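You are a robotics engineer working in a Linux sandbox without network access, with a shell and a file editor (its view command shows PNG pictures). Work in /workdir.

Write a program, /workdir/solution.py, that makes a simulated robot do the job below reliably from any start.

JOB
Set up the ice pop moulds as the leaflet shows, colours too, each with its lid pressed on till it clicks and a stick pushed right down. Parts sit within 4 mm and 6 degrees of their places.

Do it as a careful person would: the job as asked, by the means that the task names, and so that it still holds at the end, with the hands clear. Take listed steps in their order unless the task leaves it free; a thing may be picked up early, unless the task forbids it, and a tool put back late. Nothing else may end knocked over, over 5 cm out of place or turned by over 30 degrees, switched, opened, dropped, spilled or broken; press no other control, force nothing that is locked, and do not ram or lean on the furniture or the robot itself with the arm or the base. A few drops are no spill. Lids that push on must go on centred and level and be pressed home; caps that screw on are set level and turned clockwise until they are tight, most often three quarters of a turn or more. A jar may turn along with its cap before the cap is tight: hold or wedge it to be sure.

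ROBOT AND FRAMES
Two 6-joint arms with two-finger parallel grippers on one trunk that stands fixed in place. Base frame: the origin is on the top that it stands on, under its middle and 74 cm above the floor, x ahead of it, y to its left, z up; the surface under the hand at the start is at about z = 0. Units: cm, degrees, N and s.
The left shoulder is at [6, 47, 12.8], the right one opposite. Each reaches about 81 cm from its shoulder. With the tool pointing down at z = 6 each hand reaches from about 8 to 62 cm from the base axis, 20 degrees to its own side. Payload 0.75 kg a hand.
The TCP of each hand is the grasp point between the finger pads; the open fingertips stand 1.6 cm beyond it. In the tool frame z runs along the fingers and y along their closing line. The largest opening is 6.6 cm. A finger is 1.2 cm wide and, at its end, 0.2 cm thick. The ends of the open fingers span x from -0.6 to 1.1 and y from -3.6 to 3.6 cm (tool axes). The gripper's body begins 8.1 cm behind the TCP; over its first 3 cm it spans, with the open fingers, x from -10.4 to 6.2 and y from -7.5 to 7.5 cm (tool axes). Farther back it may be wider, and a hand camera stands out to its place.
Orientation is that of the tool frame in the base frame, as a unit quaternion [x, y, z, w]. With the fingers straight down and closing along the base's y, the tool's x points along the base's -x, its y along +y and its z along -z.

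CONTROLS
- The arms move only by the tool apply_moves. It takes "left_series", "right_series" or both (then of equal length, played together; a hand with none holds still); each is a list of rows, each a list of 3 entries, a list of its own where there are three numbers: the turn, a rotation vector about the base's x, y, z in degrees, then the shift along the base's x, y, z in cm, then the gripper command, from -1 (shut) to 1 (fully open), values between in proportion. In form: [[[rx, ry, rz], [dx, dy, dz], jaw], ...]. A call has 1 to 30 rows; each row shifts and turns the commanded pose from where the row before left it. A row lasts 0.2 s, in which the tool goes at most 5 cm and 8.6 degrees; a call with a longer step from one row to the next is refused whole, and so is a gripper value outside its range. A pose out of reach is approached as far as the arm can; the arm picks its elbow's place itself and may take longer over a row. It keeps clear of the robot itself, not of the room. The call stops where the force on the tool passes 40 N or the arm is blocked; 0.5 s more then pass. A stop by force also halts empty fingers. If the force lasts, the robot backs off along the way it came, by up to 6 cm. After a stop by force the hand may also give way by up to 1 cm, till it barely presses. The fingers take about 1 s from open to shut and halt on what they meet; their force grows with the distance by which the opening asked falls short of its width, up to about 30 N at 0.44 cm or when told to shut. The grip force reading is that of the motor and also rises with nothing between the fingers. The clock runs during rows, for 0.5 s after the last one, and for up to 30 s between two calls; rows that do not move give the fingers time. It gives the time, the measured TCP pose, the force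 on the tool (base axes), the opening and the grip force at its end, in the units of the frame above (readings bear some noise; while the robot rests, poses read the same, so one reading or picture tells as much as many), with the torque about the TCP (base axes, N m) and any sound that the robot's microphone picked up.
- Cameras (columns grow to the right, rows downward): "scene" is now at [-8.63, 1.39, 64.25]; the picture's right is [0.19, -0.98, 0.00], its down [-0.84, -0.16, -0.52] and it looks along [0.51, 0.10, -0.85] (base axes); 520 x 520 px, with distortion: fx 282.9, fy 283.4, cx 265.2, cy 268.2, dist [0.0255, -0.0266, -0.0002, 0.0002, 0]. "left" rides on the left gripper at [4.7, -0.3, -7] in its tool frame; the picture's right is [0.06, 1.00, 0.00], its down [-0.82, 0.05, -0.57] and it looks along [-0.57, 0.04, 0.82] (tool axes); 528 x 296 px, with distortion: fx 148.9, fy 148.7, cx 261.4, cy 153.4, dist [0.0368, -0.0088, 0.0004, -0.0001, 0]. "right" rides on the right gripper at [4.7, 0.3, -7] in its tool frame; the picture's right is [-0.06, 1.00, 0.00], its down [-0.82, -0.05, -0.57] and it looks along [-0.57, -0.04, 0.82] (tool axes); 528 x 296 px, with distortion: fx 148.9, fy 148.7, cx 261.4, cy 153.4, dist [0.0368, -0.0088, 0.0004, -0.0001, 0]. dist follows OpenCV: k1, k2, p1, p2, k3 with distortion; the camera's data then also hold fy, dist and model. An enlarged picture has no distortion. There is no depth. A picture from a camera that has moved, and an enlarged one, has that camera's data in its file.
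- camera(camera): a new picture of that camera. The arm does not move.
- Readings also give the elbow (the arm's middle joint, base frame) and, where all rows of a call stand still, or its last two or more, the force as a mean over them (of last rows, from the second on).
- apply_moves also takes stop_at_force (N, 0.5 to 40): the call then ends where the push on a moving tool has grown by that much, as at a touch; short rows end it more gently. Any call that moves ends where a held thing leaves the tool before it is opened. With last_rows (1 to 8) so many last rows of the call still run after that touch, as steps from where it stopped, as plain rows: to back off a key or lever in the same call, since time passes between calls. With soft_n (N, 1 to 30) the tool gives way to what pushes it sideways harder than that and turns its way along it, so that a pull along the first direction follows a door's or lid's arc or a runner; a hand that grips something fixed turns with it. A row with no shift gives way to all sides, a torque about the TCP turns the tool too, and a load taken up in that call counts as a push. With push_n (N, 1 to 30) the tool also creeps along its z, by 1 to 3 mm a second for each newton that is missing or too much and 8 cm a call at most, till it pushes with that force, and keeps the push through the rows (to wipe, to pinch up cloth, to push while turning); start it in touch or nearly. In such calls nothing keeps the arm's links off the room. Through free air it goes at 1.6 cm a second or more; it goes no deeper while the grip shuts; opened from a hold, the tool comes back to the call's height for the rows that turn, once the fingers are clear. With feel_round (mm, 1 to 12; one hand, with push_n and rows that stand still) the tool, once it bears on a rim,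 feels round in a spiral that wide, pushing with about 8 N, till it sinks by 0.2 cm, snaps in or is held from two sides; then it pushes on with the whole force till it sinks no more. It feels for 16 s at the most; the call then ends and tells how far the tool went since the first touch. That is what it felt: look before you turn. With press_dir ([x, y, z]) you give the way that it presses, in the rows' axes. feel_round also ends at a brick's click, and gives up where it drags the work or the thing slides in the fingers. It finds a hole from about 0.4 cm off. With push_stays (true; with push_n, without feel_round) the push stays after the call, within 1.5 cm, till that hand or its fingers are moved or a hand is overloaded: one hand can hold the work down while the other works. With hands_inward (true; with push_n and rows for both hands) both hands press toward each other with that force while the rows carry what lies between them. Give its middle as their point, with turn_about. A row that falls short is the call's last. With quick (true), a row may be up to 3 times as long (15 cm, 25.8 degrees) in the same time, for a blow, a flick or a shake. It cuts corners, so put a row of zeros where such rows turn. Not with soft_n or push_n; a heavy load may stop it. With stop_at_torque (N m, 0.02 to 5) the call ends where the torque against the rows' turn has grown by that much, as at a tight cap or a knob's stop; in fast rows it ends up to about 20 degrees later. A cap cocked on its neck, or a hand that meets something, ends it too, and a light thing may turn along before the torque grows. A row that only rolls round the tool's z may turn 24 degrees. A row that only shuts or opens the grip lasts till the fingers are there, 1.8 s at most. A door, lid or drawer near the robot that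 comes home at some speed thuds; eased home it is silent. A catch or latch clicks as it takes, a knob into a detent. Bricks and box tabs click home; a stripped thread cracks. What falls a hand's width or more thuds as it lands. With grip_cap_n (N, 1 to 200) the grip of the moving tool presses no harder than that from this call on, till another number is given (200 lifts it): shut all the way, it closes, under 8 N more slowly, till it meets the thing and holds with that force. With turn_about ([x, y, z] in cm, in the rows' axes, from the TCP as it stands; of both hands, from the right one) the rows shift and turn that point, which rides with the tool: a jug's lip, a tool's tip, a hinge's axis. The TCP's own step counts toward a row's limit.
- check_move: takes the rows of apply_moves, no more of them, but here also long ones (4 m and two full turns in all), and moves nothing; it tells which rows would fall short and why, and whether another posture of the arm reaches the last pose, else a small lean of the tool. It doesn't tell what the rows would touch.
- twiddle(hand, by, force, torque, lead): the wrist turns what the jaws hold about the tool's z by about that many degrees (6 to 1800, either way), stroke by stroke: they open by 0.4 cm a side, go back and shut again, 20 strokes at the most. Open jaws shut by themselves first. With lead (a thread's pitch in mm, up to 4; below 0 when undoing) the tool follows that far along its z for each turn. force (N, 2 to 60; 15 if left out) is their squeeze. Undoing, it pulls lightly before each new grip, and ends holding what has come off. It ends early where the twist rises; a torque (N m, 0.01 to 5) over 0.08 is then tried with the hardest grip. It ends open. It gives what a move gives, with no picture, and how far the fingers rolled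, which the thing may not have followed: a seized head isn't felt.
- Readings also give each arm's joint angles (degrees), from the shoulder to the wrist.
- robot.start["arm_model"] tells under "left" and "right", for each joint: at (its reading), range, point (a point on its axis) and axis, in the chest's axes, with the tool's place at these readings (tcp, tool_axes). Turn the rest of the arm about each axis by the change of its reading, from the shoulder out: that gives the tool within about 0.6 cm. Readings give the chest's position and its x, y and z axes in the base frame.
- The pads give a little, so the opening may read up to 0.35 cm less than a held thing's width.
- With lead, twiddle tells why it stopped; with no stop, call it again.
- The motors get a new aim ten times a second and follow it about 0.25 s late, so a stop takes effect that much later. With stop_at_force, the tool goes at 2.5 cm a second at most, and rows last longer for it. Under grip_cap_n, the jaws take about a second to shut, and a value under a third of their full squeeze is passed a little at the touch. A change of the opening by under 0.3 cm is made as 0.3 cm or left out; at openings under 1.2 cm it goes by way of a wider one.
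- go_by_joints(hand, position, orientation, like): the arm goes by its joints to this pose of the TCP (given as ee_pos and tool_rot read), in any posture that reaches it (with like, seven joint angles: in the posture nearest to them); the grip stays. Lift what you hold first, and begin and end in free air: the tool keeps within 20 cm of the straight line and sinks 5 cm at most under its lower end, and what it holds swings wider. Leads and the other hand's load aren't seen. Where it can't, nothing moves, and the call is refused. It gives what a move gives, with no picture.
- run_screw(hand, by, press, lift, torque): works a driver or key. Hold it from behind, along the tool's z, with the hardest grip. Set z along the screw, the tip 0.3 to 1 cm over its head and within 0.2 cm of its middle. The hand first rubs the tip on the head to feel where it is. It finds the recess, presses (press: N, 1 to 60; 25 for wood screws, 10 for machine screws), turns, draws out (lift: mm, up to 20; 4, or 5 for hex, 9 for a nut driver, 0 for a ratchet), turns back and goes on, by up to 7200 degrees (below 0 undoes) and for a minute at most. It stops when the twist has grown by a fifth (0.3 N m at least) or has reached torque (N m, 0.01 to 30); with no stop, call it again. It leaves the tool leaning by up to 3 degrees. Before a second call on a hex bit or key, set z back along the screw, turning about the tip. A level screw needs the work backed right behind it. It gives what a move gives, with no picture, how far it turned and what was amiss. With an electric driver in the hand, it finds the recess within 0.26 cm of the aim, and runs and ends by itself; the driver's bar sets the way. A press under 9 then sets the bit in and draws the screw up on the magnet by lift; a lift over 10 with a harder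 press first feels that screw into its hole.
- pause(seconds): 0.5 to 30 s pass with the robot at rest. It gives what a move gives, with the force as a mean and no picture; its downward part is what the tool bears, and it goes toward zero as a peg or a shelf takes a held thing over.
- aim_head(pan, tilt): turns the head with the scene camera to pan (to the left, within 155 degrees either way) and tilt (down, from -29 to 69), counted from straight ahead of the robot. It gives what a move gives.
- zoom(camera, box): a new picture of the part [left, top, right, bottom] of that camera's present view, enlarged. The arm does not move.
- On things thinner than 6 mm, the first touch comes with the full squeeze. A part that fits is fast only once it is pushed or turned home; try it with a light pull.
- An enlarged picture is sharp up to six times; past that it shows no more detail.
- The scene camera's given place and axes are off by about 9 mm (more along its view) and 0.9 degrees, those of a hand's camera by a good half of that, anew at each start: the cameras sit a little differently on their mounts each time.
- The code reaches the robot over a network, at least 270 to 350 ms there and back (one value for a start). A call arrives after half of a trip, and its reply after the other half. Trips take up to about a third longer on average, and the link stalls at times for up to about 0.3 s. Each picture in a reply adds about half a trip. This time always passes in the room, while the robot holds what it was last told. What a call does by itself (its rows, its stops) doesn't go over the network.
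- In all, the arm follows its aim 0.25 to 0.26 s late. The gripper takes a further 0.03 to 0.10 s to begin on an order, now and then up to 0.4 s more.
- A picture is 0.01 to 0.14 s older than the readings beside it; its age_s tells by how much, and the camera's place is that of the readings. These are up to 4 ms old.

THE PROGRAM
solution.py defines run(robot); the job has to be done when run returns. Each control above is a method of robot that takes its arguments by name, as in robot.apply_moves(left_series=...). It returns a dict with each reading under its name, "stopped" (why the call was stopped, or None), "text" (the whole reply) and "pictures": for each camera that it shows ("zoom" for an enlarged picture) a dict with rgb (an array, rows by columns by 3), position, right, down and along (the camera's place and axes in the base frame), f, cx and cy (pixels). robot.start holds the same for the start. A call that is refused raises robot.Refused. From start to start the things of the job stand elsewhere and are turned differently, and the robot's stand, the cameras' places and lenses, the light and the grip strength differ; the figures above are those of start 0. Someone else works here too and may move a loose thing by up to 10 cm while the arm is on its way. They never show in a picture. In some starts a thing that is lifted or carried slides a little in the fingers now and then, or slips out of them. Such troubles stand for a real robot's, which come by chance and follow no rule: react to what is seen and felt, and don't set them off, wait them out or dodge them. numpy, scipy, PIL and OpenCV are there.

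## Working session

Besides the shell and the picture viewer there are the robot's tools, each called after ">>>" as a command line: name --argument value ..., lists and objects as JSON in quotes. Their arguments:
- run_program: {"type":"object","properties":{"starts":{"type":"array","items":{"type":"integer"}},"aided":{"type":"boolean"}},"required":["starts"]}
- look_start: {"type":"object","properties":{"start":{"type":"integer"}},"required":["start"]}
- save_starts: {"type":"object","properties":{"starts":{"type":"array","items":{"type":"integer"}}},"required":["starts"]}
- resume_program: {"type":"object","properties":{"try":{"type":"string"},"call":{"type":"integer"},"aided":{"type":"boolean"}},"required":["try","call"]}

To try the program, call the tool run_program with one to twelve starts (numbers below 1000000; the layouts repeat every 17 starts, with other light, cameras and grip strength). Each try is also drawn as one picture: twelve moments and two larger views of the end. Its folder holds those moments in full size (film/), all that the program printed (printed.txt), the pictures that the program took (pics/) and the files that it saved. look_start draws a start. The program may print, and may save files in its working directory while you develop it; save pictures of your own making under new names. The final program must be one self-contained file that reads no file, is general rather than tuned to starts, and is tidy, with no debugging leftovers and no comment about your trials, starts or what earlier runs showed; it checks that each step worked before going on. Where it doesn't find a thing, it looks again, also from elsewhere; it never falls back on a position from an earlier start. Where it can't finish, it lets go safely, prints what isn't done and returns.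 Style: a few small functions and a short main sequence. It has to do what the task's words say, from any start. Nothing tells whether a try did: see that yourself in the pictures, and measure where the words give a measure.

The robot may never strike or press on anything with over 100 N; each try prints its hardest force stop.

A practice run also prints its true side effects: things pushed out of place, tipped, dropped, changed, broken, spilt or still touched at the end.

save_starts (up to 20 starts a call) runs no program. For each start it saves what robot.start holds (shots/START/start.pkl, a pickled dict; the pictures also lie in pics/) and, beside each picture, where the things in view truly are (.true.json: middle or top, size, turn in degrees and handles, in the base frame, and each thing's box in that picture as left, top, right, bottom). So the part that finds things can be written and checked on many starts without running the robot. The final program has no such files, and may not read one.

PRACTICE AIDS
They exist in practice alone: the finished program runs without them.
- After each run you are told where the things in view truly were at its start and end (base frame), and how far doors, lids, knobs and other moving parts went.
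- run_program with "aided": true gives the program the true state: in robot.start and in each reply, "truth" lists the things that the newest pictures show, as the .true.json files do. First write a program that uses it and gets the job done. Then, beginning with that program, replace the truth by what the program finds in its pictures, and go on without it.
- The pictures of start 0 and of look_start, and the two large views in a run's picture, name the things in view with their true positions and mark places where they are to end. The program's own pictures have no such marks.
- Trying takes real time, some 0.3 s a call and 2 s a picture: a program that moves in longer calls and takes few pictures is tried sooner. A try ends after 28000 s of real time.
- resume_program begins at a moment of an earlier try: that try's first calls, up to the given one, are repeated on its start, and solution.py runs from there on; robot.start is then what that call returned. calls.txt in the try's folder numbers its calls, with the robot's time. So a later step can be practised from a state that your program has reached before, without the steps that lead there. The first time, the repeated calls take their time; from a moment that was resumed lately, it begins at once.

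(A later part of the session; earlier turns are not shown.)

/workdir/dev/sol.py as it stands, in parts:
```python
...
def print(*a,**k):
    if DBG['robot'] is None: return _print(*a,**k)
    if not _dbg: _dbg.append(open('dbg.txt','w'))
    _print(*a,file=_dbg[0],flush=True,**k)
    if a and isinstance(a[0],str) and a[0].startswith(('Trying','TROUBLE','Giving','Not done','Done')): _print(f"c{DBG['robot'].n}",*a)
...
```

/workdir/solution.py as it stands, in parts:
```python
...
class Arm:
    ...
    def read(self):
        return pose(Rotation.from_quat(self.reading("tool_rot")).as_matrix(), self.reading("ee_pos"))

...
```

View /workdir/dev/a.png

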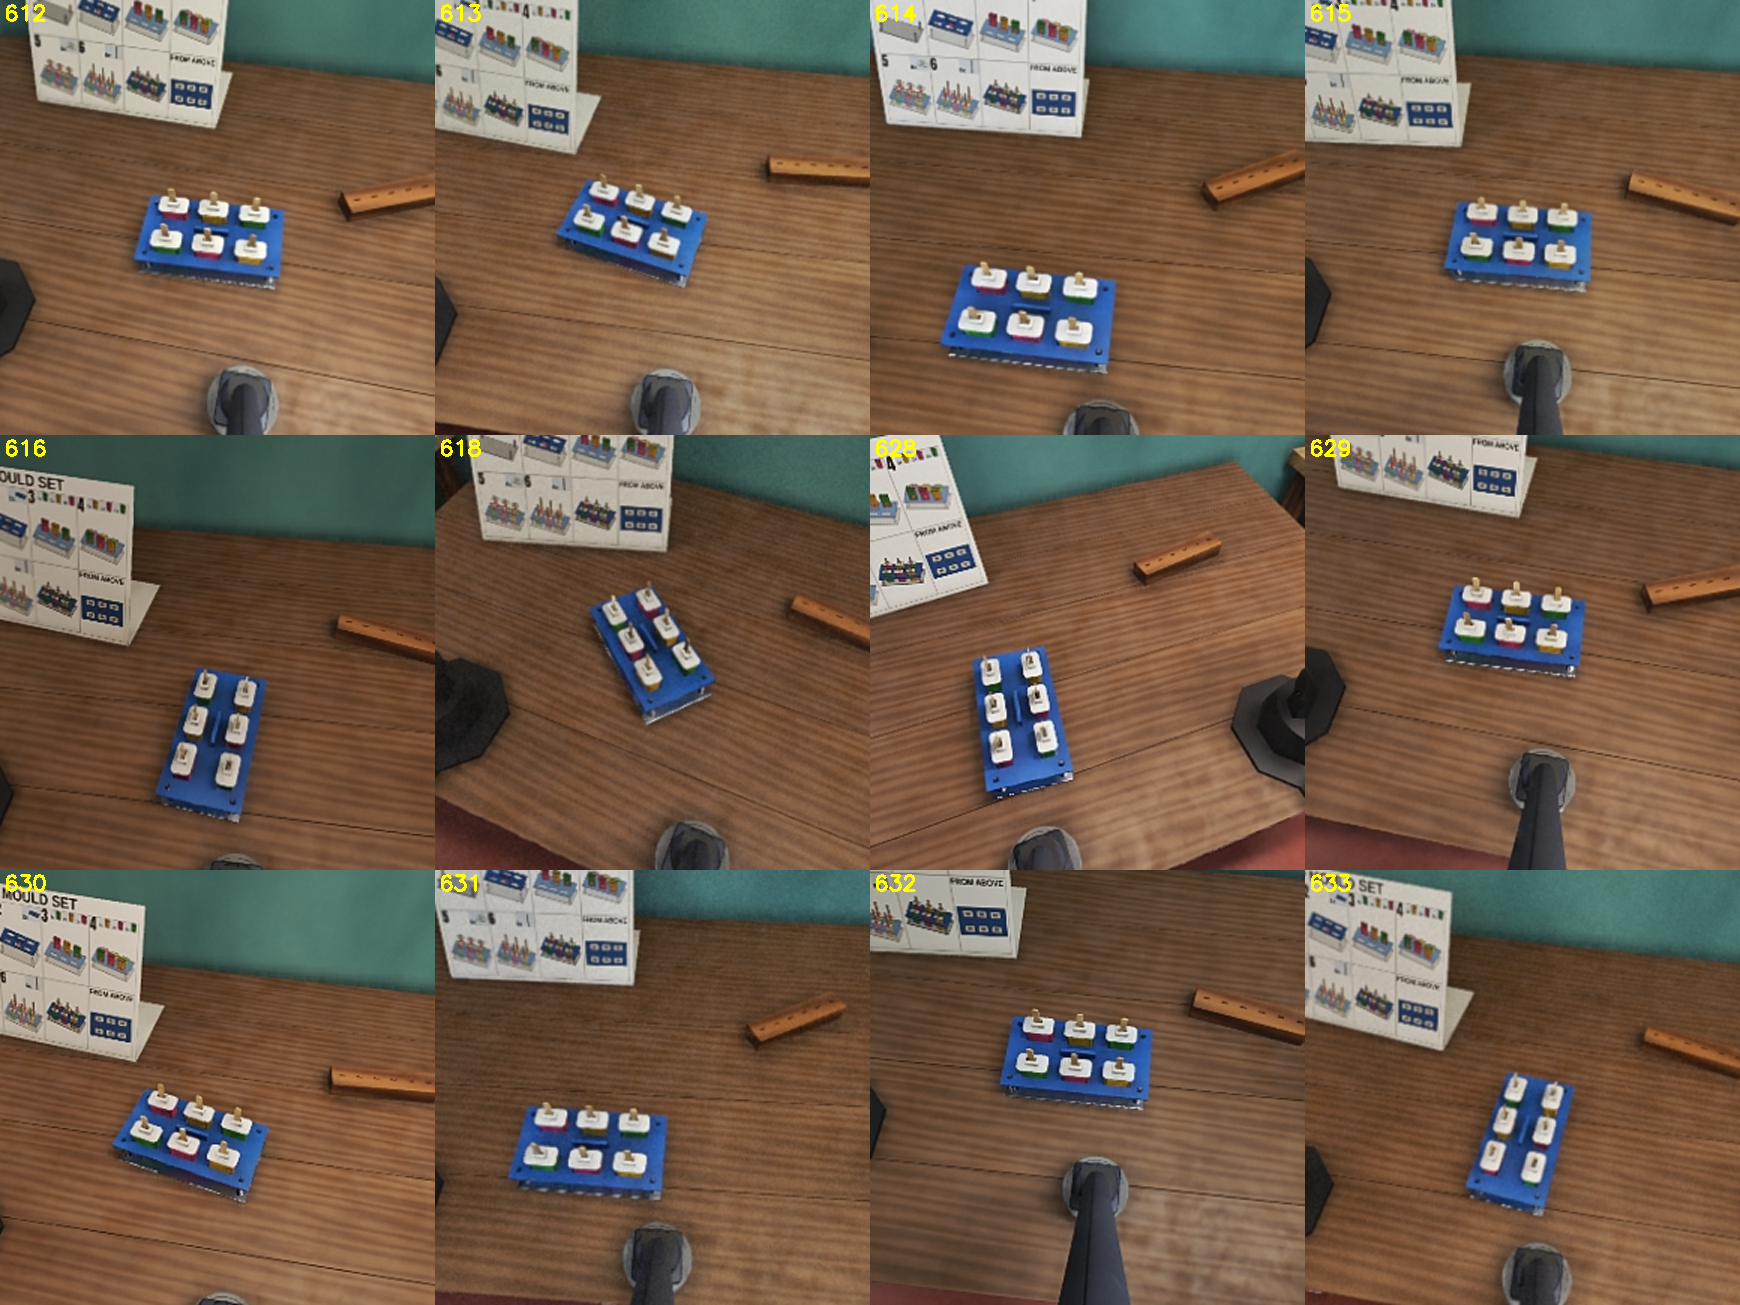

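```bash
cd /workdir && md5sum solution.py && python3 -c "import ast;ast.parse(open('solution.py').read());print('parses')" && wc -l solution.py && (grep -nE "open\(|pickle|truth|imwrite|np\.load|np\.save" solution.py || echo "no file access or truth use")
```

```text
a2f6c0b09057dbf4a817a8bb540f527b  solution.py
parses
1821 solution.py
no file access or truth use
```

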